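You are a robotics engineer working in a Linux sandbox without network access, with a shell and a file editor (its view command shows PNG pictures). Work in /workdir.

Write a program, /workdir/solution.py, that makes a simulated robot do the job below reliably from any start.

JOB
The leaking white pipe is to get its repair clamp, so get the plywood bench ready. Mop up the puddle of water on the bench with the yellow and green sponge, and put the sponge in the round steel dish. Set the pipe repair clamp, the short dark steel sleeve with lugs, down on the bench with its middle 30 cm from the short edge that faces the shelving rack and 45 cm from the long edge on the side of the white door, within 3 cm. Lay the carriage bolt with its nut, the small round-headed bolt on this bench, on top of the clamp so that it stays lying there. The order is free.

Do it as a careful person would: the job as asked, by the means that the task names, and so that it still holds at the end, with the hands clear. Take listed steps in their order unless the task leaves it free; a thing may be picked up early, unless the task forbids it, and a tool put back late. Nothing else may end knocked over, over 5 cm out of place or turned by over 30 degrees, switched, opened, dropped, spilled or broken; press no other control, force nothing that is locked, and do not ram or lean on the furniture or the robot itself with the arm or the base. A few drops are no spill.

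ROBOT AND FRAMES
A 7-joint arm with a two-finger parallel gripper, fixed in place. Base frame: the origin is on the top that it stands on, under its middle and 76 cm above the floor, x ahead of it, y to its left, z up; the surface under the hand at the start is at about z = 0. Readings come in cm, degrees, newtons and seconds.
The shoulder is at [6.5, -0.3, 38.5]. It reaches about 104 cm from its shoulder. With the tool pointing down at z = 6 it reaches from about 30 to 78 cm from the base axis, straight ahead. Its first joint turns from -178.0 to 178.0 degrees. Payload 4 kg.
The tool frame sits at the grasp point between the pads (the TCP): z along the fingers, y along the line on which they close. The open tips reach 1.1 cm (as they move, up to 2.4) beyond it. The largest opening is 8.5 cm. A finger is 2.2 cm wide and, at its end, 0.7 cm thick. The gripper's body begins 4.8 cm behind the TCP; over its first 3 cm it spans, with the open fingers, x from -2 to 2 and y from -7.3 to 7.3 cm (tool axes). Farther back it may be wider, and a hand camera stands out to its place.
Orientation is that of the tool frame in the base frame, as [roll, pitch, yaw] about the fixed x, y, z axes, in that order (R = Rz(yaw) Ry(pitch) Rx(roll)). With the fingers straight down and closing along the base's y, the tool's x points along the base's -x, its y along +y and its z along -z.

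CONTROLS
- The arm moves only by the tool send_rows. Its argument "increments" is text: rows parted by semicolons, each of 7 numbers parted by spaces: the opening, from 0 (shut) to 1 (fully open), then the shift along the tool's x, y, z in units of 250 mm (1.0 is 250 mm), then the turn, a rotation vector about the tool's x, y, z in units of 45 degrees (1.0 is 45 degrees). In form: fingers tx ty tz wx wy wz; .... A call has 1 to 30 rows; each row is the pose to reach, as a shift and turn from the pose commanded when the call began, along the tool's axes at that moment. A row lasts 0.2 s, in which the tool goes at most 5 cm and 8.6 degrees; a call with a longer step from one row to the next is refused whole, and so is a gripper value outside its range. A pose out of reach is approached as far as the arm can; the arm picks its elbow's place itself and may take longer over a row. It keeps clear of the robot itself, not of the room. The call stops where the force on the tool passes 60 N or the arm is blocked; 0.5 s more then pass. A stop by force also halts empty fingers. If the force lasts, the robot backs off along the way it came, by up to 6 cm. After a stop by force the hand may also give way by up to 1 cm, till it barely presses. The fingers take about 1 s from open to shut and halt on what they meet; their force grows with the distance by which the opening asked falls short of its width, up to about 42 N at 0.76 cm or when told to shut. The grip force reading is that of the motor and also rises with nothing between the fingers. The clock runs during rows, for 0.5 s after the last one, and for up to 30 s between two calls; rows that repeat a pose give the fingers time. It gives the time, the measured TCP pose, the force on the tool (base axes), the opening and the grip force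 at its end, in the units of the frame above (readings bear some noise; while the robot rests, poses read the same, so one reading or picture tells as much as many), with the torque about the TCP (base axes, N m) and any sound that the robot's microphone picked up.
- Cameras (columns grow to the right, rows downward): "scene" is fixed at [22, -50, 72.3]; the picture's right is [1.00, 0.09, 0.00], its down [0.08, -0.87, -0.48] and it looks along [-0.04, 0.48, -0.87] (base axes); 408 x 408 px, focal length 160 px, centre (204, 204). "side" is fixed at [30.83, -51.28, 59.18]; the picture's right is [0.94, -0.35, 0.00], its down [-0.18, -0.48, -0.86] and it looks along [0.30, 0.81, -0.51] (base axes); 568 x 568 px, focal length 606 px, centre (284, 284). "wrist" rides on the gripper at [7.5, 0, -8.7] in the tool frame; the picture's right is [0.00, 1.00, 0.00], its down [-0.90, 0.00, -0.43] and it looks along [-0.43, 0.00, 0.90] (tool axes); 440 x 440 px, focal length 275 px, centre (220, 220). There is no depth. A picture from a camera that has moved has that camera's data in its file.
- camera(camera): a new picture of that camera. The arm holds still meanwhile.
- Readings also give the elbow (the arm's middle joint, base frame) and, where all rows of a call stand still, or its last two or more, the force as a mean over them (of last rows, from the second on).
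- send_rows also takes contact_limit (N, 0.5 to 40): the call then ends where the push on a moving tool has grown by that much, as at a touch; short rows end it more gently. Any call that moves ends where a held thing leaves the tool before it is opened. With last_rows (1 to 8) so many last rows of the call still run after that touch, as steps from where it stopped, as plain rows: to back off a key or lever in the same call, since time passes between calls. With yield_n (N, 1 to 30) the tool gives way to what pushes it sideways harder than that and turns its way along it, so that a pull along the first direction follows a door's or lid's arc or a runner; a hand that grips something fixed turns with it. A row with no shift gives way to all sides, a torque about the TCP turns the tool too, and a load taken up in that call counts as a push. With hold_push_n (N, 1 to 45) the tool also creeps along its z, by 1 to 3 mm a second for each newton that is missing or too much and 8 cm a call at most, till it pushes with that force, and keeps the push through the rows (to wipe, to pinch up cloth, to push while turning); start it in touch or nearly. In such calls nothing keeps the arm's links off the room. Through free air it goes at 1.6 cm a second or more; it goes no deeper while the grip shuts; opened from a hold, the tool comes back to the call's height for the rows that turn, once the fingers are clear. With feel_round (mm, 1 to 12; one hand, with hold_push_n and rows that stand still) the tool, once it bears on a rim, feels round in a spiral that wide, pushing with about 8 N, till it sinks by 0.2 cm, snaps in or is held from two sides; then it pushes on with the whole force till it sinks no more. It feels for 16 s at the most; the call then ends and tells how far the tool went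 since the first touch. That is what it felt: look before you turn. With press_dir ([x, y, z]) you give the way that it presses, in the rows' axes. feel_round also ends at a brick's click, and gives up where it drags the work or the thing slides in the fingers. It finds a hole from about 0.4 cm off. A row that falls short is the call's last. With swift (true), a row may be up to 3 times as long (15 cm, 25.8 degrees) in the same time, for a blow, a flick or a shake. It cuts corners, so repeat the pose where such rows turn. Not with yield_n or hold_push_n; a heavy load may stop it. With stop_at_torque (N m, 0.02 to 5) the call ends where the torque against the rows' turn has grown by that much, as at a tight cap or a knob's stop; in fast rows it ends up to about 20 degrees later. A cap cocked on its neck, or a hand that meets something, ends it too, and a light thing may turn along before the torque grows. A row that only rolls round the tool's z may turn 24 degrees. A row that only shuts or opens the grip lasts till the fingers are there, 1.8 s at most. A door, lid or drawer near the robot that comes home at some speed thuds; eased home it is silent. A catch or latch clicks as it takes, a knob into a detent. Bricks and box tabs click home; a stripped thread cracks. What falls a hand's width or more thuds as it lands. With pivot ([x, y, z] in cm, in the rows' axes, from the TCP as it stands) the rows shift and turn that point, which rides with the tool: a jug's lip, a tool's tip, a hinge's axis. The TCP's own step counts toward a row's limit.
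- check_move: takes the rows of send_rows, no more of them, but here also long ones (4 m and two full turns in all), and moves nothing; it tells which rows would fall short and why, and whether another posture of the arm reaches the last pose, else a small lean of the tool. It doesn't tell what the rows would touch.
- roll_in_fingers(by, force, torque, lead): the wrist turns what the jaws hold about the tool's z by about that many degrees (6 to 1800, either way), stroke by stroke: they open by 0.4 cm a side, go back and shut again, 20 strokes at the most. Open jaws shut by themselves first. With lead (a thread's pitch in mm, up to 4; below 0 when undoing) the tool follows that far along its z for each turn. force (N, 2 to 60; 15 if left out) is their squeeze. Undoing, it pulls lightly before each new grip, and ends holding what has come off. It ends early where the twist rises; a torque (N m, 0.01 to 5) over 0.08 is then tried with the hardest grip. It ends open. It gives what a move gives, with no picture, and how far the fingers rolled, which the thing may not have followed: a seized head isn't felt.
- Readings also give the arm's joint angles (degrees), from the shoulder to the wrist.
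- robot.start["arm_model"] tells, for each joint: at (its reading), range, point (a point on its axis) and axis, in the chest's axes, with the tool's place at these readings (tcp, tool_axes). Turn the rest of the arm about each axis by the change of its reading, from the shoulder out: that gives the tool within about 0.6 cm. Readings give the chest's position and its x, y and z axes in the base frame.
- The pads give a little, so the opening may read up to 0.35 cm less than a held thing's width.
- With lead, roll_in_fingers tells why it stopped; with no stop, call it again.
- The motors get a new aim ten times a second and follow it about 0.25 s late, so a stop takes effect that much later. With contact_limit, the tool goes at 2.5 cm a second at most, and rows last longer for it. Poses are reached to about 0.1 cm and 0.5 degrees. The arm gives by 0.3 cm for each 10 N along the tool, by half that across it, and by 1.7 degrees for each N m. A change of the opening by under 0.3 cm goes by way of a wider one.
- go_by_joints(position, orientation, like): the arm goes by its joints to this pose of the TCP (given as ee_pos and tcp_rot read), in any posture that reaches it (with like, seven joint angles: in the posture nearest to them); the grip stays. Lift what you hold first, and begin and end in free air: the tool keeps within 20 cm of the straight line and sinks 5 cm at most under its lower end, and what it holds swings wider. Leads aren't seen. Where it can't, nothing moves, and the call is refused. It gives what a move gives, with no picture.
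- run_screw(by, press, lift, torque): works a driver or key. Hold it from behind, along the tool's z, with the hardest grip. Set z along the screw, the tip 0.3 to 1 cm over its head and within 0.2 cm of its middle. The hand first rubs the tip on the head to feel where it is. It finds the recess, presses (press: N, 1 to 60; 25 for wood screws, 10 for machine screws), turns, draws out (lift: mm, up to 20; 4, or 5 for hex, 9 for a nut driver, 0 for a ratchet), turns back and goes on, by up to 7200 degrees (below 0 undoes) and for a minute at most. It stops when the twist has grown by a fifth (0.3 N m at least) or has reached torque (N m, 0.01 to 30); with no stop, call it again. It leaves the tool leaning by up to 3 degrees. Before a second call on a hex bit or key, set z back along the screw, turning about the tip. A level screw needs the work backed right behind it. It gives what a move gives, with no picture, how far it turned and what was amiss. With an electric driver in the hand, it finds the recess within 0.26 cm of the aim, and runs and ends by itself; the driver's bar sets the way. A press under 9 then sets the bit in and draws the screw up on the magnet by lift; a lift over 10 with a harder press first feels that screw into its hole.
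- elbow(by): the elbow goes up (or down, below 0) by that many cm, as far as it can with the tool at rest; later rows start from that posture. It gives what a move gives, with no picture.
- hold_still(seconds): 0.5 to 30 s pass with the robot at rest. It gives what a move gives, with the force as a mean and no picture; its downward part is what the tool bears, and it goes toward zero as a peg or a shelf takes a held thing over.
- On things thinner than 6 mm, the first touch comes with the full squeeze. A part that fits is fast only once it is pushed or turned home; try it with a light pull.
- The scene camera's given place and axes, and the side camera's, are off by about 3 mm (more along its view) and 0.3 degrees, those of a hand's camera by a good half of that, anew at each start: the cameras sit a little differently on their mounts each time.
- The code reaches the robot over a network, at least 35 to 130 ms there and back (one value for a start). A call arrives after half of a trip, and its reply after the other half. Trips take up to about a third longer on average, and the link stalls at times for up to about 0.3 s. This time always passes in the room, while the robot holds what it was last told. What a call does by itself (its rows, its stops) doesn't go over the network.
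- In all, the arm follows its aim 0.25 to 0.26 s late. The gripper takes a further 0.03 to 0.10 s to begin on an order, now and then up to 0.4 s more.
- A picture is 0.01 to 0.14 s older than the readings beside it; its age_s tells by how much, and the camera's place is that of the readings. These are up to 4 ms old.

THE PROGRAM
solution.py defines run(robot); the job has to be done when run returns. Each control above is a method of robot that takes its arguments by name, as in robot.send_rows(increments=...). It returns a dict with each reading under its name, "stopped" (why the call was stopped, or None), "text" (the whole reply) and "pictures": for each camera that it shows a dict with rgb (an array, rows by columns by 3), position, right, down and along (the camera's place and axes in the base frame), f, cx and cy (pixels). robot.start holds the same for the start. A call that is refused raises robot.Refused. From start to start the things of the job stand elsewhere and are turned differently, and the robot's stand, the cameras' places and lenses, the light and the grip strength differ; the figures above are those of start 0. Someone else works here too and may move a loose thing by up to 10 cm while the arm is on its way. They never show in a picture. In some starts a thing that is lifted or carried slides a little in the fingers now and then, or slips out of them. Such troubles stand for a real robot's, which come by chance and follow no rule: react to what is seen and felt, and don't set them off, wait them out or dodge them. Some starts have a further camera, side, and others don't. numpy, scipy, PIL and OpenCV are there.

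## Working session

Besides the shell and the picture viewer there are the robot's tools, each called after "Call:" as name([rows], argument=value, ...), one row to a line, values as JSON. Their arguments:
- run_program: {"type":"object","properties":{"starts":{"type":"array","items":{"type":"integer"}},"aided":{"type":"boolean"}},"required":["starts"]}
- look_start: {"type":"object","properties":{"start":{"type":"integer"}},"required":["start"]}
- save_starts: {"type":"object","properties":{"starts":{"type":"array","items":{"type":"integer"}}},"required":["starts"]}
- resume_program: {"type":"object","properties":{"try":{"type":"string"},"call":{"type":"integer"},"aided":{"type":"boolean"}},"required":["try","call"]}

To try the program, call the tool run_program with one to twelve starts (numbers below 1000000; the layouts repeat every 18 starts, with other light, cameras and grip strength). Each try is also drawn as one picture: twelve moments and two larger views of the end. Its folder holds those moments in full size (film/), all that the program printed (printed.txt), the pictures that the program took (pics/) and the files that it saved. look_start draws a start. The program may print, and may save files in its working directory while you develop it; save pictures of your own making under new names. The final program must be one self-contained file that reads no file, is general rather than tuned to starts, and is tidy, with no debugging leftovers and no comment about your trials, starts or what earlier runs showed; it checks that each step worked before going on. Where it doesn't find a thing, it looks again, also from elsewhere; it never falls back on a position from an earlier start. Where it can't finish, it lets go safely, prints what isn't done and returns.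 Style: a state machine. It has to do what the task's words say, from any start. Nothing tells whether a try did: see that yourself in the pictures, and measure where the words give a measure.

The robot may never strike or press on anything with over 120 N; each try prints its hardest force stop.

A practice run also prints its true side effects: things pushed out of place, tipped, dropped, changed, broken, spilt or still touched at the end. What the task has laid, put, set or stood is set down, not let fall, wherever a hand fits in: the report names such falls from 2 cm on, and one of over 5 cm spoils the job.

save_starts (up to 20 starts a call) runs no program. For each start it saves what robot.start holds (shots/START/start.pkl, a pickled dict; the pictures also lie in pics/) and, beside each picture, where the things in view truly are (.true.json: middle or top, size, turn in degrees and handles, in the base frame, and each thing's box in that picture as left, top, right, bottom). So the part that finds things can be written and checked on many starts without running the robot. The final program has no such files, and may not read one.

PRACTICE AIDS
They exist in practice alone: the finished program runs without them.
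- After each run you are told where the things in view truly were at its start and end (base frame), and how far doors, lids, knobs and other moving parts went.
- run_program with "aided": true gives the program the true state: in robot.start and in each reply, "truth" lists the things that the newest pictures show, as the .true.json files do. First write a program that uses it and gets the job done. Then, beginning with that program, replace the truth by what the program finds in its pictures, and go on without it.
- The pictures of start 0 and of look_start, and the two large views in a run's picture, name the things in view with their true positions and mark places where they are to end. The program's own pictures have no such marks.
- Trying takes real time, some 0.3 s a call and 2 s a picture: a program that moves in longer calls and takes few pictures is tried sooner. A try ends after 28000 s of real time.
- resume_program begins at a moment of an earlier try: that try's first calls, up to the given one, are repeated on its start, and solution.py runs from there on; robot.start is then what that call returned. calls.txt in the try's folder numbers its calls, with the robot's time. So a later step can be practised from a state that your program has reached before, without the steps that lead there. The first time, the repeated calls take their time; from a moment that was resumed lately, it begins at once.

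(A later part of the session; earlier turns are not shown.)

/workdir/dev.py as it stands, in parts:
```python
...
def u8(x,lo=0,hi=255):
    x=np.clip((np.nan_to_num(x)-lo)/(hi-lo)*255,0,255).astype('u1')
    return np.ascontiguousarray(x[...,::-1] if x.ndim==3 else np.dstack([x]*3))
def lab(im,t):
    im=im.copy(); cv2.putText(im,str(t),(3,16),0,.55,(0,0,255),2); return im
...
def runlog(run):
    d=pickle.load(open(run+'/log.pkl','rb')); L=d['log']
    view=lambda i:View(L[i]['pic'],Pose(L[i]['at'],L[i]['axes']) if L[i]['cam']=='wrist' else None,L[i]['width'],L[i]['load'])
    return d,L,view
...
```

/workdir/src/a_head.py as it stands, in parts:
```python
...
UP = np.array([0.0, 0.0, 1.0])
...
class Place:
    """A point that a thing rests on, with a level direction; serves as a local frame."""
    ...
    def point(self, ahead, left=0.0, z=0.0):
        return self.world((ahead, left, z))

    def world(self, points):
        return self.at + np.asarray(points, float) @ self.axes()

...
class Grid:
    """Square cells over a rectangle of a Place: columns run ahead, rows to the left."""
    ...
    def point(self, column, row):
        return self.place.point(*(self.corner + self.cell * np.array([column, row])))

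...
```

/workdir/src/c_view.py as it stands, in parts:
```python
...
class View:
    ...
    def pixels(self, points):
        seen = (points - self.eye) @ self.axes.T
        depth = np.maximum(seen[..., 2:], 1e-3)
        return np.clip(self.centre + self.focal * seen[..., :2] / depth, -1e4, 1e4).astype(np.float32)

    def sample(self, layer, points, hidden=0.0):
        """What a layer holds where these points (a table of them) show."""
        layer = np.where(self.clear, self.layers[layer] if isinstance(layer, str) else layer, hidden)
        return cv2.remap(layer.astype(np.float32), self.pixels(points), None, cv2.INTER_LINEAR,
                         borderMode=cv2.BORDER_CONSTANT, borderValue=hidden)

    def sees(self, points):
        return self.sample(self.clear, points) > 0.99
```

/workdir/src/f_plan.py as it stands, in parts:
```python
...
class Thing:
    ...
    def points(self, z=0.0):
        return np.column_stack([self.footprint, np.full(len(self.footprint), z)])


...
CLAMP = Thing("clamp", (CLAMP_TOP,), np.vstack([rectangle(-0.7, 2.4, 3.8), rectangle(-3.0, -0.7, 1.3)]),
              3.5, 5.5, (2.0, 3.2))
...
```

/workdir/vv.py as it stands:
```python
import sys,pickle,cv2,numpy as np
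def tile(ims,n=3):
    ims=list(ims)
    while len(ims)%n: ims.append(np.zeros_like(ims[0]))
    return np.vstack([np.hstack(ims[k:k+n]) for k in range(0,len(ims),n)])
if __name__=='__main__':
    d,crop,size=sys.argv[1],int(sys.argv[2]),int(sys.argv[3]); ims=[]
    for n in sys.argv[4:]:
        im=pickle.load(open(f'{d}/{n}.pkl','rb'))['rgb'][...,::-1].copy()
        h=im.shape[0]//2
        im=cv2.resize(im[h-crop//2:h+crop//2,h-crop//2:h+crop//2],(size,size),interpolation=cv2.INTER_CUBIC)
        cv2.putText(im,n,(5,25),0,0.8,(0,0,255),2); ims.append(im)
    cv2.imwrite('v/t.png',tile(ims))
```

```bash
cd /workdir && cat src/f_plan.py
```

```text
# ------------------------------------------------------------------ planning

CARRY_HEIGHT = 2.8                      # loads are carried low, round other things
MARGIN = 1.2                            # and this far above those that they must cross
SKIM_HEIGHT = 0.3                       # a load in a weak grip hardly leaves the bench


@dataclass(frozen=True, eq=False)
class Thing:
    name: str
    patterns: tuple
    footprint: np.ndarray               # points (ahead, left) in its own frame
    height: float
    opening: float = 0.0                # of the fingers, before and after the grip
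    widths: tuple = ()                  # range of the opening while it is held

    def find(self, view, area, leniency=1.0):
        return next(filter(None, (pattern.find(view, area, leniency) for pattern in self.patterns)), None)

    def points(self, z=0.0):
        return np.column_stack([self.footprint, np.full(len(self.footprint), z)])


def rectangle(behind, ahead, side):
    return np.array(list(product(np.linspace(behind, ahead, 2 + int(2 * (ahead - behind))),
                                 np.linspace(-side, side, 2 + int(4 * side)))))


SPONGE = Thing("sponge", (SPONGE_TOP, SPONGE_BODY), rectangle(-4.5, 4.5, 3.0), 3.2, 8.5, (3.8, 6.5))
DISH = Thing("dish", (DISH_RIM,), ring(*np.arange(0.5, 7.6, 0.25)), 4.2)
CLAMP = Thing("clamp", (CLAMP_TOP,), np.vstack([rectangle(-0.7, 2.4, 3.8), rectangle(-3.0, -0.7, 1.3)]),
              3.5, 5.5, (2.0, 3.2))
BOLT = Thing("bolt", (BOLT_TOP,), rectangle(-2.2, 2.2, 1.0), 2.0, 3.2, (0.55, 1.35))

DISH_FLOOR = 1.4
BOLT_AXIS = 0.9 * UP                    # the middle of the bolt as it lies on the bench
BOLT_SEAT = (-0.3, 0.0, 4.25)           # and on the clamp: one end in the lug's slot, one on the sleeve
BOLT_TILT = 11.0                        # by which it rises toward the sleeve there
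SHANK_SPOTS = (-0.3, 0.5, 0.1, -0.7, 0.9)   # where its bare shank may be, since the nut is longer than the head


@dataclass(frozen=True)
class Hold:
    """A grip: the tool's pose in the frame of the thing as it rests on the bench."""
    thing: Thing
    grip: Pose
    squeeze: float = 0.0                # the opening asked for
    square: bool = True                 # whether the pads lie flat on the thing

    def pose(self, place, lift=0.0):
        return Pose(place.world(self.grip.at) + lift * UP, place.axes().T @ self.grip.axes)

    def load(self, z=0.0):
        """The thing's footprint at its height z, in the tool frame."""
        return (self.thing.points(z) - self.grip.at) @ self.grip.axes

    def shifted(self, shift):
        return replace(self, grip=self.grip.shifted(shift))

    def on_clamp(self, clamp):
        """The tool's pose with the bolt of this hold on its seat."""
        turn = clamp.axes().T @ Rotation.from_euler("y", -BOLT_TILT, degrees=True).as_matrix()
        return Pose(clamp.world(BOLT_SEAT) + turn @ (self.grip.at - BOLT_AXIS), turn @ self.grip.axes)


def hand_points(opening):
    """Low points of fingertips, knuckles, body and camera, in the tool frame."""
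    half, tip = opening / 2, tip_reach(opening)
    return np.array([*product((-1.1, 0, 1.1), (-half - 0.7, -half, half, half + 0.7), (tip,)),
                     *product((-1.1, 1.1), (-half - 1.5, half + 1.5), (-1.0,)),
                     *product((-2, 0, 2), np.linspace(-7.3, 7.3, 11), (-4.8,)),
                     *product((6, 7.5, 9), (-2, 0, 2), (-7.5,))])


def grip_at(point, axes, openings, depth=0.3):
    """The tool with the line of its fingers through the point, and its tips `depth` above the bench."""
    z = tip_depth(axes, openings) + depth
    return Pose(np.asarray(point, float) + (z - point[2]) / axes[2, 2] * axes[:, 2], axes)


class Terrain:
    """Heights on the bench: what the map shows, with the known things at their true heights."""

    def __init__(self, space, places, pipe, without=None):
        self.grid = grid = space.grid
        heights = space.heights()
        known = np.zeros(grid.shape)
        if pipe is not None:
            aside = np.abs(pipe.local(grid.points)[..., 1])
            known[(aside < 1.7) & (heights > 0)] = 3.4
            heights[aside < 4.0] = 0
        for thing, place in places.items():
            covered = np.zeros(grid.shape, bool)
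            covered[grid.index(place.world(thing.points()))] = True
            heights[grid.grow(covered, 2.5)] = 0
            if thing is not without:
                known = np.maximum(known, thing.height * grid.shrink(grid.grow(covered, 1.0), 1.0))
        self.heights = np.maximum(heights, known)
        self.radius = grid.distance(SHOULDER)

    def room(self, height):
        """Each cell's distance from what a load at this height would touch."""
        return ndimage.distance_transform_edt(self.heights <= max(height - 0.7, 0)) * self.grid.cell

    def overlap(self, pose, points, heights=None):
        """By how much these points of the tool frame lie deeper than things are high."""
        points = pose.world(points)
        below = (self.heights if heights is None else heights)[self.grid.index(points)]
        return float(np.max(np.where(below > 0, below - points[:, 2], 0.0).clip(0)))

    def route(self, start, goal, radius, height):
        """Points about 2 cm apart on the roomiest short way from the start to the goal."""
        grid, room = self.grid, self.room(height)
        cost = (1 + 0.15 * np.clip(radius + 3 - room, 0, None) ** 2 + 10 * (room < radius)
                + 0.3 * np.clip(np.abs(self.radius - 50) - 22, 0, None))
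        nodes = np.arange(cost.size).reshape(grid.shape)
        links = [(nodes[:, :-1], nodes[:, 1:], 1), (nodes[:-1], nodes[1:], 1),
                 (nodes[:-1, :-1], nodes[1:, 1:], 1.41), (nodes[:-1, 1:], nodes[1:, :-1], 1.41)]
        a, b, length = (np.concatenate([np.broadcast_to(link[k], link[0].shape).ravel() for link in links])
                        for k in range(3))
        graph = sparse.csr_matrix((length * (cost.flat[a] + cost.flat[b]), (a, b)), (cost.size, cost.size))
        _, toward = dijkstra(graph, False, nodes[grid.index(goal)], return_predecessors=True)
        way = [nodes[grid.index(start)]]
        while toward[way[-1]] >= 0:
            way.append(toward[way[-1]])
        points = ndimage.uniform_filter1d(grid.points.reshape(-1, 3)[way], 9, axis=0, mode="nearest")
        return [*points[3:-2:3], flat(goal)]

    def raised(self, poses, hold, height):
        """The poses at the heights that keep hand and load clear, rising early and sinking late."""
        heights = self.grid.grow(self.heights + MARGIN * (self.heights > 0), 1.0)
        load, hand = hold.load(), hand_points(hold.thing.opening / 2)
        levels = []
        for pose in poses:
            pose = pose.shifted((height - pose.world(load)[:, 2].min()) * UP)
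            levels.append(pose.at[2] + self.overlap(pose, np.vstack([load, hand]), heights))
        levels = ndimage.maximum_filter1d(levels, 3, mode="nearest")
        return [Pose(flat(pose.at, z), pose.axes).leaned_into_reach() for pose, z in zip(poses, levels)]

    def free_spot(self, near, avoid):
        """A roomy spot in easy reach, near one point and away from some others."""
        cost = (self.grid.distance(near) + 20 * np.clip(10 - self.room(0), 0, None)
                + 20 * np.clip(np.abs(self.radius - 50) - 15, 0, None))
        for point in avoid:
            cost += 20 * np.clip(15 - self.grid.distance(point), 0, None)
        return self.grid.points[np.unravel_index(np.argmin(cost), cost.shape)]


def cheapest(options):
    """The choice that costs least among (cost, choice) pairs."""
    options = list(options)
    if not options:
        raise OutOfReach("that is out of the arm's reach")
    return min(options, key=lambda option: option[0])[1]


def twist(pose):
    """How far the wrist is turned from its middle in this pose."""
    return abs(wrap(pose.heading - azimuth(pose.at)))


def sponge_holds(sponge, terrain):
    """Across its width: upright and lightly, so that it can soak; else leaning, to draw it nearer."""
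    hand = hand_points(SPONGE.opening)
    for end, skew, slide in product((0, 180), (0, -12, 12, -24, 24), (0, -1.5, 1.5)):
        place = sponge.turned(end)
        pose = Pose(place.point(slide, 0, 2.9), tool_axes(place.angle + skew))
        square = pose.in_reach() and skew == slide == 0
        for _ in range(0 if square else 3):
            pose = grip_at(place.point(slide, 0, 2.2), pose.leaned_into_reach().axes, (4.2, SPONGE.opening),
                           place.at[2] + 0.15)
        hold = Hold(SPONGE, Pose(place.local(pose.at), place.axes() @ pose.axes), 4.7 if square else 4.2, square)
        roll, lean = np.degrees([np.arcsin(abs(pose.axes[2, 1])), np.arccos(min(1.0, -pose.axes[2, 2]))])
        yield (roll + 0.2 * lean + 0.25 * abs(skew) + 1.5 * abs(slide) + 0.02 * twist(pose)
               + 4 * terrain.overlap(pose, hand)), (hold, place)


def clamp_stands(hold, goal, terrain):
    """The ways in which the held clamp can be turned at the goal."""
    points = np.vstack([hand_points(CLAMP.opening), hold.load()])
    for swing in range(-120, 121, 20):
        place = Place(goal, azimuth(goal) + swing)
        if hold.pose(place).in_reach():
            yield 0.1 * abs(swing) + 10 * terrain.overlap(hold.pose(place), points), place


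def clamp_holds(clamp, goal, terrain):
    """By the lugs, which leaves the sprung sleeve alone; leaning as the arm needs here and at the goal."""
    for pitch, roll in product(range(-36, 37, 2), (0, -8, 8)):
        hold = Hold(CLAMP, grip_at((-2.25, 0, 1.0), tool_axes(0, pitch, roll), (2.6, CLAMP.opening), 0.35))
        if hold.pose(clamp).in_reach():
            for cost, _ in clamp_stands(hold, goal, terrain):
                yield cost + abs(pitch) + 4 * abs(roll), (hold, clamp)


def bolt_holds(bolt, clamp, terrain):
    """By the shank, leaning so that the arm reaches both the bolt and its seat."""
    hand = hand_points(BOLT.opening)
    for end, pitch, roll in product((0, 180), range(-35, 36, 2), (0, -8, 8, -16, 16)):
        hold = Hold(BOLT, grip_at(BOLT_AXIS, tool_axes(0, pitch, roll), (0.9, BOLT.opening)))
        pose = hold.pose(bolt.turned(end))
        if pose.in_reach() and hold.on_clamp(clamp).in_reach():
            yield (abs(pitch - 3) + 3 * abs(roll) + 0.3 * twist(pose)
                   + 4 * terrain.overlap(pose, hand)), (hold, bolt.turned(end))


def mop_strokes(water, pipe):
    """Places of the sponge, in rows, that cover these wet points up to the pipe's side."""
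    middle = water.mean(axis=0)
    angle, limit = azimuth(middle), np.inf
    if pipe is not None and np.abs(pipe.local(water)[:, 1]).min() < 8:
        aside = pipe.local(middle)[1]
        angle, limit = pipe.angle - 90 * np.sign(aside), abs(aside) - PIPE_RADIUS
    frame = Place(middle, angle)
    (rear, right, _), (front, left, _) = frame.local(water).min(axis=0), frame.local(water).max(axis=0)
    last = (limit if front > limit - 3 else front + 1.5) - 4.5
    first = min(rear - 1.5 + 4.5, last)
    sides = [min(right + 1.0, 0), max(left - 1.0, 0)]
    rows = np.linspace(first, last, 1 + int(np.ceil((last - first) / 5)))
    return [Place(frame.point(ahead, side), angle)
            for k, ahead in enumerate(rows) for side in sides[::(-1) ** k]]
```

```bash
cd /workdir && cat src/g_job.py; cat dbg.py
```

```text
# ----------------------------------------------------------------- the robot

GOAL = (HALF_LENGTH - 30.0, HALF_WIDTH - 45.0)      # the clamp's place, in the bench's frame
GOAL_TOLERANCE = 1.8                                # leaves the rest of the 3 cm for errors of measuring
OVERVIEW = ((14, 14), (52, 15), (52, -17), (16, -19), (34, -2), (-20, -18), (-20, 18), (-54, -18), (-54, 18))
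FREE_HEIGHT = 12.0                                  # the empty hand travels above this


class Worker:
    """What the robot knows of the bench, and the skills that the states are made of."""

    def __init__(self, robot):
        self.arm = Arm(robot)
        self.bench = self.space = self.pipe = self.goal = self.hold = None
        self.places = {}
        self.keep_free = []

    def terrain(self, without=None):
        return Terrain(self.space, self.places, self.pipe, without)

    def look(self):
        load = self.hold and np.vstack([self.hold.load(), self.hold.load(self.hold.thing.height)])
        view = View(self.arm.picture("wrist"), self.arm.pose, self.arm.width, load)
        self.space.add(view)
        return view

    def look_at(self, point, height, swing=0.0, slant=0.0):
        pose = camera_pose(point, height, swing, slant)
        self.arm.travel(pose, FREE_HEIGHT if height < 40 else 2 * FREE_HEIGHT)
        return self.look()

    def overview_spots(self):
        """Points that cover the bench as far as the arm reaches, from the goal's half on."""
        spots = [self.bench.point(*spot) for spot in OVERVIEW]
        return [flat(SHOULDER) + np.clip(apart(spot, SHOULDER), 30, 90) * unit(azimuth(spot))
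                for spot in spots if abs(azimuth(spot)) < 130]

    def note(self, thing, view, area, leniency=1.0):
        """Finds the thing in the view and remembers its place; None if it does not show."""
        place = None
        if thing is SPONGE and DISH in self.places:
            place = SPONGE_TOP.find(view, around(self.places[DISH].at, 2, DISH_FLOOR))
        place = place or thing.find(view, area, leniency)
        if place:
            self.places[thing] = place
        return place

    def search(self, thing):
        """Looks for the thing round its last place, then all over the bench; gives the view that shows it."""
        spots = self.overview_spots()
        looks = [(spot, 45) for spot in spots] + [(spot, 36, 40, 15) for spot in spots]
        if thing in self.places:
            near = self.places[thing].at
            looks.sort(key=lambda look: apart(look[0], near))
            looks[:0] = [(near, 26), (near, 42), (near, 30, 50, 15), (near, 30, -50, 15)]
        for look in looks:
            try:
                view = self.look_at(*look)
            except OutOfReach:
                continue
            if self.note(thing, view, whole(self.bench)):
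                return view
        raise Trouble(f"the {thing.name} is nowhere to be seen")

    def known(self, thing):
        if thing not in self.places:
            self.search(thing)
        return self.places[thing]

    def plan(self, thing):
        """The best hold on the thing, and the thing's place as that hold has it."""
        place, terrain = self.known(thing), self.terrain(thing)
        if thing is SPONGE:
            return cheapest(sponge_holds(place, terrain))
        if thing is CLAMP:
            return cheapest(clamp_holds(place, self.goal, terrain))
        return cheapest(bolt_holds(place, self.known(CLAMP), terrain))

    def approach(self, thing):
        """Hovers over the thing until a picture from there confirms its place; gives hold and place."""
        arm = self.arm
        for _ in range(5):
            hold, place = self.plan(thing)
            arm.rise_to(FREE_HEIGHT - 3)
            arm.grip(thing.opening)
            arm.travel(hold.pose(place).backed(8.0).leaned_into_reach(), FREE_HEIGHT - 3)
            seen = self.note(thing, self.look(), around(place.at, 14))
            if seen is None:
                self.search(thing)
                continue
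            if thing is not CLAMP and abs(wrap(seen.angle - place.angle)) > 90:
                seen = seen.turned(180)
            if apart(seen.at, place.at) < 1.0 and abs(wrap(seen.angle - place.angle)) < 10:
                return hold, seen
        raise Trouble(f"the {thing.name} does not stay where it was seen")

    def take(self, thing, spots=(0.0,)):
        """Grips the thing; tries the next of these spots along it while it feels too thick."""
        arm = self.arm
        planned, place = self.approach(thing)
        for count, spot in enumerate(spots):
            hold = planned.shifted([spot, 0, 0])
            pose = hold.pose(place)
            if count:
                arm.grip(thing.opening)
            else:
                arm.move(pose.backed(5.0))
                arm.settle(pose.backed(5.0))
            if arm.feel(pose, 6.0, 0.5) and np.linalg.norm(arm.pose.at - pose.at) > 0.5:
                raise Trouble(f"the fingers met something on their way to the {thing.name}")
            arm.grip(hold.squeeze)
            if arm.width <= thing.widths[1]:
                break
        self.hold = hold
        self.check_grip()

    def holding(self):
        if self.hold is None or not self.hold.thing.widths[0] <= self.arm.width <= self.hold.thing.widths[1]:
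            return False
        return self.arm.reply["gripper_force"] > 2.2

    def check_grip(self):
        if not self.holding():
            self.arm.wait(0.6)          # the fingers may still be on their way
        if not self.holding():
            raise Trouble(f"the {self.hold.thing.name} is not rightly in the fingers")

    def carry(self, goal):
        """Carries the load low and round other things, to just over the goal pose."""
        arm, hold, terrain = self.arm, self.hold, self.terrain(self.hold.thing)
        height = CARRY_HEIGHT if hold.square else SKIM_HEIGHT
        radius = np.linalg.norm(hold.load()[:, :2], axis=1).max() + 1.5
        points = [flat(point, goal.at[2]) for point in terrain.route(arm.pose.at, goal.at, radius, height)]
        poses = terrain.raised([arm.pose, *arm.along(points, goal)], hold, height)
        arm.move(poses[0], step=1.0)
        self.check_grip()
        arm.move(*poses[1:], step=2.0)
        self.check_grip()

    def lower(self, pose):
        """Lowers the load at the pose until it touches."""
        arm = self.arm
        arm.move(Pose(flat(pose.at, arm.pose.at[2]), pose.axes), step=1.0)
        touched = arm.feel(pose.shifted(-1.2 * UP), 3.0)
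        self.check_grip()
        if not touched:
            raise Trouble(f"the {self.hold.thing.name} touched nothing")

    def release(self, place, opening=None):
        arm, thing = self.arm, self.hold.thing
        arm.grip(opening or thing.opening)
        self.hold, self.places[thing] = None, place
        arm.move(arm.pose.backed(6.0).leaned_into_reach(), step=1.0)

    def park(self):
        """Sets the load down on a free spot of the bench, in easy reach."""
        spot = self.terrain(self.hold.thing).free_spot(self.arm.pose.at, self.keep_free)
        turn = azimuth(spot) - azimuth(self.arm.pose.at)
        place = Place(spot, self.arm.pose.heading - self.hold.grip.heading + turn)
        self.carry(self.hold.pose(place))
        self.lower(self.hold.pose(place))
        self.release(place)


# --------------------------------------------------------- the state machine

class Job(Worker):
    """The states: each method gives the next one, and any Trouble leads to `recover`."""
    PARTS = {"water": "mopping up the puddle", "sponge": "putting the sponge in the dish",
             "clamp": "setting the clamp in its place", "bolt": "laying the bolt on the clamp"}
    TRIES = 7

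    def __init__(self, robot):
        super().__init__(robot)
        self.robot = robot
        self.done, self.tries = set(), Counter()
        self.views = []
        self.puddle = self.water = None
        self.mopped = self.reviewed = False
        self.checks = []

    def run(self):
        state = self.find_bench
        while state:
            try:
                state = state()
            except (Trouble, self.robot.Refused) as trouble:
                print(f"{state.__name__}: {trouble}")
                state = {self.recover: self.let_go, self.let_go: self.choose,
                         self.finish: None}.get(state, self.recover)
        for part, words in self.PARTS.items():
            if part not in self.done:
                print(f"Not done: {words}.")
        if len(self.done) == len(self.PARTS):
            print("The bench is ready.")

    def due(self, part):
        """Whether the part is still open and may be tried once more; counts that try."""
        if part in self.done:
            return False
        self.tries[part] += 1
        return self.tries[part] <= self.TRIES

    def choose(self):
        if self.goal is None:
            return self.find_bench if self.due("bench") else self.finish
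        if self.checks:
            return self.checks.pop()
        if self.due("water"):
            return self.inspect_water if self.water is None else self.take_sponge
        if self.due("sponge"):
            return self.take_sponge
        if self.due("clamp"):
            return self.take_clamp
        if "clamp" in self.done and self.due("bolt"):
            return self.take_bolt
        return self.finish if self.reviewed else self.review

    def find_bench(self):
        if self.tries["bench"]:
            aside = unit(60 * (-1) ** self.tries["bench"])
            self.arm.travel(camera_pose(40 * aside, 45), 2 * FREE_HEIGHT)
        self.bench = fit_bench(View(self.arm.picture("scene")))
        if self.bench is None:
            raise Trouble("the scene camera does not show the bench")
        self.space = HeightMap(self.bench)
        return self.survey

    def survey(self):
        self.views += [self.look_at(spot, 52) for spot in self.overview_spots()[:4]]
        self.bench = fit_edges(self.bench, self.views)
        self.pipe = self.best(PIPE_TOP)
        if self.pipe and self.bench.local(self.pipe.at)[1] > 0 and self.due("bench"):
            self.bench = self.bench.turned(180)         # the pipe lies on the side away from the door
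            return self.survey
        self.places = {thing: place for thing in (SPONGE, DISH, CLAMP, BOLT) if (place := self.best(thing))}
        self.goal = self.bench.point(*GOAL)
        self.keep_free = [self.goal]
        return self.choose

    def best(self, sought):
        found = filter(None, (sought.find(view, whole(self.bench)) for view in self.views))
        return max(found, key=lambda place: place.score, default=None)

    # The puddle and the sponge

    def find_puddle(self):
        grid = self.space.grid
        for spot in [None, *self.overview_spots()[::-1]]:
            if spot is not None:
                self.views.append(self.look_at(spot, 45))
            patches, _ = ndimage.label(grid.shrink(water_map(self.views, grid)[0], 1.0))
            sizes = np.bincount(patches.ravel(), minlength=2)[1:] * grid.cell ** 2
            if sizes.max() > 8:
                self.puddle = grid.points[patches == 1 + np.argmax(sizes)]
                self.keep_free.append(self.puddle.mean(axis=0))
                return self.inspect_water
        raise Trouble("no puddle is to be seen")

    def inspect_water(self):
        """Maps the water from several sides, since the arm's shadow hides it."""
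        if self.puddle is None:
            return self.find_puddle
        middle = self.puddle.mean(axis=0)
        grid = Grid.around(Place(middle), 18, 0.2)
        core = np.zeros(grid.shape, bool)
        core[grid.index(self.puddle)] = True
        views = [self.look_at(middle, 32, 45, 12)]
        for swing, slant in ((-45, 12), (90, 20), (-90, 20)):
            views.append(self.look_at(middle, 32, swing, slant))
            wet, lit = water_map(views if self.mopped else views + self.views, grid)
            if lit[core].mean() > 0.95:
                break
        self.pipe = PIPE_TOP.find(views[1], around(middle, 14)) or self.pipe
        wet = grid.grow(grid.shrink(wet, 0.4), 0.4) & grid.grow(core, 2.6)
        if not self.mopped:
            wet |= core
        if wet.sum() * grid.cell ** 2 < 1.0:
            self.done.add("water")
            return self.choose
        self.water = grid.points[wet]
        return self.take_sponge

    def take_sponge(self):
        self.done.discard("sponge")
        self.known(DISH)
        self.take(SPONGE)
        if not self.hold.square:
            return self.fetch_sponge
        return self.mop if self.water is not None and self.tries["water"] <= self.TRIES else self.stow_sponge

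    def fetch_sponge(self):
        self.park()
        return self.take_sponge if self.due("fetch") else self.choose

    def mop(self):
        arm, hold = self.arm, self.hold
        strokes = mop_strokes(self.water, self.pipe)
        self.carry(hold.pose(strokes[0]))
        self.lower(hold.pose(strokes[0]))
        self.water, self.mopped = None, True
        lift = arm.pose.at[2] - hold.grip.at[2]
        for place in strokes + strokes[-2::-1]:
            arm.move(hold.pose(place, lift), step=0.5)
            self.check_grip()
        self.hold = hold.shifted(lift * UP)
        return self.stow_sponge

    def stow_sponge(self):
        for _ in range(3):
            dish = self.places[DISH]
            place = Place(flat(dish.at, DISH_FLOOR), azimuth(dish.at))
            self.carry(self.hold.pose(place))
            seen = self.note(DISH, self.look(), around(dish.at, 12), leniency=0.7)
            if seen is None:
                self.checks.append(self.check_sponge)
                raise Trouble("the dish is no longer there")
            if apart(seen.at, dish.at) < 1.5:
                place = replace(place, at=flat(seen.at, DISH_FLOOR))
                self.lower(self.hold.pose(place).leaned_into_reach())
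                self.release(place, 7.6)
                return self.check_sponge
        raise Trouble("the dish does not stay where it was seen")

    def check_sponge(self):
        self.done.discard("sponge")
        view, dish = self.search(DISH), self.places[DISH]
        sponge = self.note(SPONGE, view, around(dish.at, 15))
        if sponge and apart(sponge.at, dish.at) < 2.5:
            self.done.add("sponge")
        return self.choose

    # The clamp and the bolt

    def take_clamp(self):
        self.look_at(self.goal, 32)
        self.take(CLAMP)
        return self.set_clamp

    def set_clamp(self):
        place = cheapest(clamp_stands(self.hold, self.goal, self.terrain(CLAMP)))
        self.carry(self.hold.pose(place))
        self.lower(self.hold.pose(place))
        self.release(place)
        return self.check_clamp

    def take_bolt(self):
        self.take(BOLT, SHANK_SPOTS)
        return self.lay_bolt

    def lay_bolt(self):
        arm, hold, clamp = self.arm, self.hold, self.places[CLAMP]
        seat = hold.on_clamp(clamp)
        self.carry(seat)
        if not sleeve_shows(self.look(), clamp):
            self.checks.append(self.check_clamp)
            raise Trouble("the clamp is no longer in its place")
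        arm.move(seat.shifted(1.2 * UP))
        arm.feel(seat, 2.5, 0.25)
        self.check_grip()
        self.release(Place(clamp.point(BOLT_SEAT[0]), clamp.angle), 2.2)
        return self.check_clamp

    def check_clamp(self):
        """Sees whether the clamp is in its place, and whether the bolt lies on it."""
        self.done -= {"clamp", "bolt"}
        view, clamp = self.search(CLAMP), self.places[CLAMP]
        if apart(clamp.at, self.goal) < GOAL_TOLERANCE:
            self.done.add("clamp")
        if self.tries["bolt"] and mark_on_sleeve(view, clamp) > 0.14 and not BOLT.find(view, around(clamp.at, 15)):
            self.done.add("bolt")
        return self.choose

    # Troubles and the end

    def recover(self):
        self.arm.wait(0.5)
        if self.holding():
            self.park()
            return self.choose
        return self.let_go

    def let_go(self):
        """Opens the hand, low over the bench if there is something in it, and lifts it clear."""
        arm, hold = self.arm, self.hold
        if hold:
            if self.holding():
                arm.feel(Pose(flat(arm.pose.at, hold.grip.at[2]), arm.pose.axes), 3.0)
            self.hold = None
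            self.places[hold.thing] = Place(flat(arm.pose.at), arm.pose.heading)
            arm.grip(hold.thing.opening)
        arm.rise_to(FREE_HEIGHT)
        if hold:
            self.search(hold.thing)
        return self.choose

    def review(self):
        """A last look at the work; what no longer holds is done again."""
        self.reviewed = True
        self.checks += [self.check_clamp, self.check_sponge]
        return self.choose

    def finish(self):
        self.arm.rise_to(2 * FREE_HEIGHT)
        return None


def run(robot):
    Job(robot).run()


import pickle as _pk, traceback as _tb, time as _tm
_LOG=[]; _ST=['']; _EV=[]
_mos=mark_on_sleeve
def mark_on_sleeve(view,clamp):
    m=_mos(view,clamp); _EV.append(f"   mark {m:.3f}"); return m
_ss=sleeve_shows
def sleeve_shows(view,clamp):
    g=Grid(clamp, (0.3, 1.5), (-3.2, 3.2), 0.2); p=g.points+3.2*UP
    _EV.append(f"   sleeve {view.sample('grey',p,hidden=1.0).mean():.2f} seen {view.sees(p).mean():.2f}"); return _ss(view,clamp)
def _setup(robot):
    job=Job(robot); arm=job.arm
    def r(x): return np.round(np.array(x,float),1).tolist()
    for name,f in list(vars(Job).items()):
        if callable(f) and not name.startswith('_') and name not in('run','due','best'):
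            def mk(f,name):
                def w(*a,**k):
                    _ST[0]=name
                    if name!='choose': _EV.append(f"> {name} t={arm.reply['time']:.0f} cpu={_tm.process_time():.0f} pic={len(_LOG)} w={arm.width:.2f} gf={arm.reply['gripper_force']:.1f} z={arm.pose.at[2]:.2f}")
                    return f(job,*a,**k)
                w.__name__=name; return w
            setattr(job,name,mk(f,name))
    pic0=robot.camera
    def picture(camera):
        rep=pic0(camera=camera); p=rep['pictures'][camera]
        load=job.hold and np.vstack([job.hold.load(),job.hold.load(job.hold.thing.height)])
        _LOG.append(dict(state=_ST[0],cam=camera,pic=p,at=arm.pose.at,axes=arm.pose.axes,width=arm.width,load=load,truth=rep.get('truth'),places={t.name:(p.at,p.angle,p.score) for t,p in job.places.items()},hold=job.hold and (job.hold.grip.at,job.hold.grip.axes)))
        return p
    arm.picture=picture
    note0=job.note
    def note(thing,view,area,leniency=1.0):
        p=note0(thing,view,area,leniency); _EV.append(f"   {thing.name} {p and (r(p.at),round(p.angle),round(float(p.score),2))} pic={len(_LOG)-1}"); return p
    job.note=note
    send0=arm.send
    def send(poses,**o):
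        s=send0(poses,**o)
        if s or o or job.hold or len(poses)==2 and poses[0] is poses[1]: _EV.append(f"   send{len(poses)} {o or ''} t={arm.reply['time']:.1f} at={r(arm.pose.at[:2])} z={arm.pose.at[2]:.2f} aim={poses[-1].at[2]:.2f} w={arm.width:.2f} gf={arm.reply['gripper_force']:.1f} F={r(arm.reply['force'])} {(s or '')[:60]} {arm.reply.get('sound') or ''}")
        return s
    arm.send=send
    return job
def _go(robot,job):
    try: job.run()
    except Exception: print(_tb.format_exc())
    open('events.txt','w').write('\n'.join(_EV)+'\n')
    _pk.dump(dict(log=_LOG,bench=job.bench and (job.bench.at,job.bench.angle),pipe=job.pipe and (job.pipe.at,job.pipe.angle),puddle=job.puddle,start=robot.start.get('truth')),open('log.pkl','wb'))
def run(robot):
    _go(robot,_setup(robot))
```

```bash
cd /workdir && ls runs | tail -5; ls runs/017* | head -20; cat lv.py; cat dev.py; cat d11.py | head -60; cat sm.py; cat mv.py
```

```text
017_start225
017_start227
017_start230
017_start269
017_start287
runs/017_start217:
calls.txt
events.txt
film
film.png
log.pkl
pics
printed.txt
solution.py

runs/017_start218:
calls.txt
events.txt
film
film.png
log.pkl
pics
printed.txt
solution.py

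import sys,pickle,cv2,numpy as np
from vv import tile
def show(run,idx=None,size=300,n=6):
    L=pickle.load(open(run+'/log.pkl','rb'))['log']; ims=[]
    for i in idx or range(len(L)):
        e=L[i]; im=cv2.resize(e['pic']['rgb'][...,::-1].copy(),(size,size),interpolation=cv2.INTER_AREA); cv2.putText(im,f"{i} {e['state']}",(3,16),0,.55,(0,0,255),2); ims.append(im)
    cv2.imwrite('/workdir/v/t.png',tile(ims,n))
if __name__=='__main__':
    idx=[int(x) for x in sys.argv[2:]]
    show(sys.argv[1],idx,*((440,4) if 0<len(idx)<=12 else (290,6)))
import glob,pickle,os,sys
exec(''.join(open(f).read() for f in sorted(glob.glob('/workdir/src/[a-f]_*.py'))))
from vv import tile
class Lazy(dict):
    def __getitem__(s,k): return dict.__getitem__(s,k)()
def load():
    D={}
    for f in sorted(glob.glob('/workdir/runs/0[01]*/data.pkl')):
        d=pickle.load(open(f,'rb')); n=int(f.split('start')[1].split('/')[0])
        T={t['name']:t for v in d.values() for t in v['truth']}
        b=T['plywood bench top']
        V=Lazy({k:(lambda v=v,k=k:View(v['pic'],Pose(v['at'],v['axes']) if k!='scene' else None,v['width'])) for k,v in d.items() if k!='start'})
        V['scene0']=lambda p=d['start']['pictures']['scene']:View(p)
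        D[n]=(V,T,Place(np.array(b['top']),b['yaw']+180))
    return dict(sorted(D.items()))
def u8(x,lo=0,hi=255):
    x=np.clip((np.nan_to_num(x)-lo)/(hi-lo)*255,0,255).astype('u1')
    return np.ascontiguousarray(x[...,::-1] if x.ndim==3 else np.dstack([x]*3))
def lab(im,t):
    im=im.copy(); cv2.putText(im,str(t),(3,16),0,.55,(0,0,255),2); return im
def starts():
    """{n:(scene view, bench place, start dict)} for all saved starts"""
    import json
    S={}
    for d in glob.glob('/workdir/shots/*'):
        n=int(os.path.basename(d)); s=pickle.load(open(d+'/start.pkl','rb'))
        b=[x for x in json.load(open(d+'/pics/000_scene.true.json'))['things'] if x['name']=='plywood bench top'][0]
        S[n]=(None,Place(np.array(b['top']),b['yaw']+180),s)
    return dict(sorted(S.items()))
def runlog(run):
    d=pickle.load(open(run+'/log.pkl','rb')); L=d['log']
    view=lambda i:View(L[i]['pic'],Pose(L[i]['at'],L[i]['axes']) if L[i]['cam']=='wrist' else None,L[i]['width'],L[i]['load'])
    return d,L,view
def ortho(v,g,z=0): return u8(cv2.remap(v.rgb,v.pixels(g.points+z*UP),None,cv2.INTER_CUBIC))[::-1]
from dev import *
import re
TR={269:(31.8,16.9,-56,31.2,16.7),287:(31.5,17.2,-56,30.8,16.6),217:(65.9,35.6,-59,65.4,35.3),218:(76.9,31.7,-66,76.7,31.1),222:(73.1,35.6,-62,72.6,35.2),225:(69.7,25.2,-69,69.3,25.0),227:(73.3,35.7,-62,72.8,35.4),230:(69.8,32.1,-62,69.5,31.8)}
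for n,t in TR.items():
    r=f'runs/017_start{n}'; d,L,view=runlog(r); C=Place(flat(t),t[2]+90); ev=open(r+'/events.txt').read()
    i=[i for i,e in enumerate(L) if e['state']=='lay_bolt'][0]; est=L[i]['places']['clamp']
    j=[i for i,e in enumerate(L) if e['state']=='check_clamp'][0]; v=view(j)
    m=re.search(r"2.5} t=\S+ at=\[(\S+), (\S+)\] z=(\S+)",ev); tcp=np.array([float(x) for x in m.groups()])
    seat=Hold(BOLT,Pose(*L[i]['hold'])).on_clamp(Place(*est))
    print(n,'est',C.local(est[0])[:2].round(2),round(wrap(est[1]-C.angle)),'eye',C.local(v.eye).round(0),'tcp-seat',((tcp-seat.at)@C.axes().T).round(2),'bolt',C.local(flat(t[3:]))[:2].round(2),'grip',L[i]['hold'][0].round(2))
print('release pose vs truth')
for n,t in TR.items():
    r=f'runs/017_start{n}'; C=Place(flat(t),t[2]+90); ev=open(r+'/events.txt').read()
    m=re.findall(r"at=\[(\S+), (\S+)\]",ev[:ev.index('> check_clamp')])[-1]; print(n,C.local(flat([float(x) for x in m]))[:2].round(2),end=' ')
D=load(); o=[]
for n,(V,T,B) in D.items():
    c=Place(flat(T['pipe repair clamp']['centre']),T['pipe repair clamp']['yaw']+90)
    o.append([c.local(CLAMP.find(V[k],around(c.at,5)).at)[:2] for k in('c1','c0')])
o=np.array(o); print('\n',o.mean(0).round(2),o.std(0).round(2))
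# summary of anomalies in runs: python sm.py runs/017*
import sys,re
for r in sys.argv[1:]:
    ev=open(r+'/events.txt').read().split('\n'); out=[]; st=[]
    for l in ev:
        if l.startswith('>'): st.append(l.split()[1])
        m=re.match(r'   (mark|sleeve) (.*)',l)
        if m: out.append(m.group(1)[0]+m.group(2))
        m=re.match(r'   (sponge|dish|clamp|bolt) (None|\(\[(.*?), (.*?),.*, (.*?)\))',l)
        if m: st.append(m.group(1)[0].upper()+(m.group(5) or '-')[1:])
    ab=dict(find_bench='',survey='',inspect_water='iw',find_puddle='',take_sponge='ts',fetch_sponge='FETCH',mop='mop',stow_sponge='stow',check_sponge='cs',take_clamp='tc',set_clamp='set',check_clamp='cc',take_bolt='tb',lay_bolt='lay',review='rev',finish='',recover='RECOVER',let_go='LETGO')
    print(r[5:],' '.join(filter(None,(ab.get(s,s) for s in st))),'|',' '.join(out))
# per run: error of the goal, things found away from the layout's start place, remaining wet area
from dev import *
import json,re
def truth(n):
    T={}
    for f in glob.glob(f'shots/{n%18}/pics/*.true.json'):
        for t in json.load(open(f))['things']: T[t['name']]=t
    return T
if __name__=='__main__':
  for r in sys.argv[1:]:
    n=int(r.split('start')[1]); T=truth(n); d,L,view=runlog(r); b=T['plywood bench top']; B=Place(np.array(b['top']),b['yaw']+180)
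    o=[]
    for nm,k in(('sponge','sponge'),('dish','steel parts dish'),('clamp','pipe repair clamp'),('bolt','carriage bolt')):
        m=re.search(rf'   {nm} \(\[(.*?), (.*?),',open(r+'/events.txt').read())
        if m and k in T and apart([float(m.group(1)),float(m.group(2))],T[k]['centre'])>1: o.append(f"{nm} MOVED {m.groups()} {T[k]['centre']}")
    g=B.point(46,-21.9); print(r[5:],'goal',g[:2].round(1),'est err',round(apart(Place(*d['bench']).point(46,-7),g),2),*o)
```

```bash
cd /workdir && cat > d12.py <<'E'
from dev import *
ims=[]
for r in sorted(glob.glob('runs/017*')):
    d,L,view=runlog(r)
    i=[i for i,e in enumerate(L) if e['state']=='lay_bolt'][0]; v=view(i); c=Place(*L[i]['places']['clamp'])
    im=u8(v.rgb); im[~v.clear]=im[~v.clear]*0.6+np.array([80,0,0])
    for p in v.pixels(c.world(CLAMP.points(2.0)))[::3]: cv2.circle(im,tuple(int(x) for x in p),1,(0,0,255),-1)
    ims.append(lab(im,r[-3:]))
cv2.imwrite('v/t.png',tile(ims,4))
E
python d12.py
```

```text
(no output)
```

View /workdir/v/t.png

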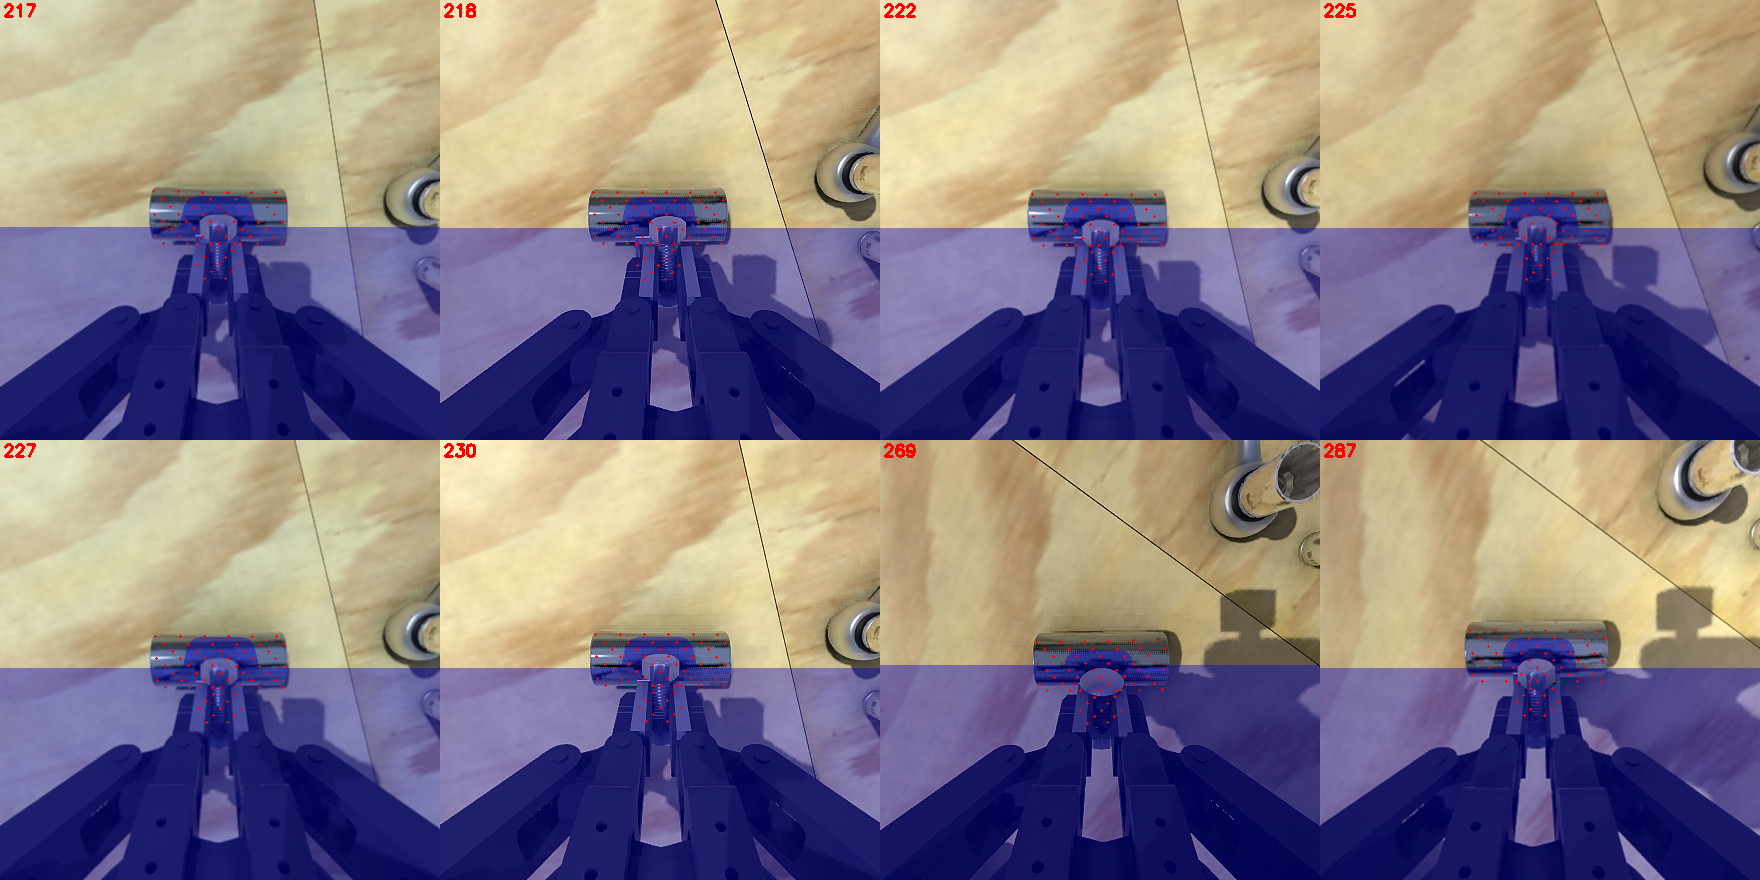

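```bash
cd /workdir && cat > d12.py <<'E'
from dev import *
def contrast(view, clamp):
    grid = Grid(clamp, (0.0, 4.2), (-5.4, 5.4), 0.2)
    points = grid.points + 1.8 * UP
    beyond = np.maximum(np.abs(grid.ahead - 0.9) - 1.6, np.abs(grid.left) - 3.8)
    wrong = np.abs(view.sample("grey", points) - (beyond < 0)) 
    use=view.sees(points)&(np.abs(beyond)>0.5)
    return wrong[use].mean(), (use&(beyond<0)).sum(), (use&(beyond>0)).sum(), wrong[use&(beyond<0)].mean()+wrong[use&(beyond>0)].mean()
for r in sorted(glob.glob('runs/01[567]*')):
    d,L,view=runlog(r)
    ii=[i for i,e in enumerate(L) if e['state']=='lay_bolt']
    if not ii: continue
    i=ii[0]; v=view(i); c=Place(*L[i]['places']['clamp'])
    print(r[-3:],np.round(contrast(v,c),2),[round(float(contrast(v,Place(c.point(*s),c.angle))[3]),2) for s in ((.5,0),(-.5,0),(0,.5),(1,0),(-1,0),(0,1),(2,0),(-2,0),(0,2))])
E
python d12.py 2>&1 | grep -v Warn
```

```text
  return wrong[use].mean(), (use&(beyond<0)).sum(), (use&(beyond>0)).sum(), wrong[use&(beyond<0)].mean()+wrong[use&(beyond>0)].mean()
  ret = ret.dtype.type(ret / rcount)
210 [1.00e-02 3.30e+02 4.67e+02 2.00e-02] [0.02, 0.11, 0.06, 0.19, 0.42, 0.14, 0.67, 0.97, 0.32]
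211 [3.00e-02 3.30e+02 5.22e+02 5.00e-02] [0.03, 0.16, 0.1, 0.16, 0.49, 0.17, 0.65, 1.0, 0.32]
214 [3.00e-02 3.30e+02 5.22e+02 6.00e-02] [0.04, 0.22, 0.1, 0.13, 0.55, 0.17, 0.61, 0.99, 0.31]
200 [3.00e-02 3.30e+02 4.12e+02 6.00e-02] [0.03, 0.18, 0.11, 0.14, 0.51, 0.18, 0.62, 1.0, 0.35]
205 [1.00e-02 3.30e+02 4.51e+02 1.00e-02] [0.0, 0.09, 0.07, 0.16, 0.4, 0.15, 0.66, 0.94, 0.34]
206 [2.00e-02 3.30e+02 4.67e+02 5.00e-02] [0.02, 0.13, 0.09, 0.15, 0.48, 0.16, 0.63, 0.95, 0.33]
213 [2.00e-02 3.30e+02 4.51e+02 4.00e-02] [0.02, 0.12, 0.1, 0.14, 0.45, 0.18, 0.62, 0.9, 0.35]
233 [7.00e-02 2.64e+02 9.60e+01 1.90e-01] [0.2, 0.28, 0.26, 0.25, 0.39, 0.46, nan, 0.92, 0.6]
251 [5.00e-02 2.64e+02 9.60e+01 1.40e-01] [0.16, 0.24, 0.27, 0.17, 0.37, 0.48, nan, 0.94, 0.61]
217 [  0.  90. 498.   0.] [0.18, 0.0, 0.03, 0.54, 0.04, 0.09, 0.9, nan, 0.45]
218 [  0.  91. 498.   0.] [0.2, 0.0, 0.03, 0.56, 0.04, 0.09, 0.9, nan, 0.44]
222 [  0.  83. 492.   0.] [0.15, 0.0, 0.03, 0.51, 0.06, 0.08, 0.89, nan, 0.42]
225 [1.00e-02 9.10e+01 4.98e+02 1.00e-02] [0.19, 0.01, 0.03, 0.55, 0.05, 0.09, 0.91, nan, 0.4]
227 [  0.  77. 486.   0.] [0.17, 0.0, 0.02, 0.56, 0.02, 0.07, 0.93, nan, 0.42]
230 [  0.  79. 486.   0.] [0.26, 0.0, 0.03, 0.59, 0.01, 0.09, 0.94, nan, 0.44]
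269 [  0.  68. 462.   0.] [0.08, 0.0, 0.03, 0.38, nan, 0.1, 0.77, nan, 0.44]
287 [1.00e-02 1.09e+02 5.10e+02 1.00e-02] [0.04, 0.01, 0.04, 0.36, 0.14, 0.1, 0.75, nan, 0.43]
```

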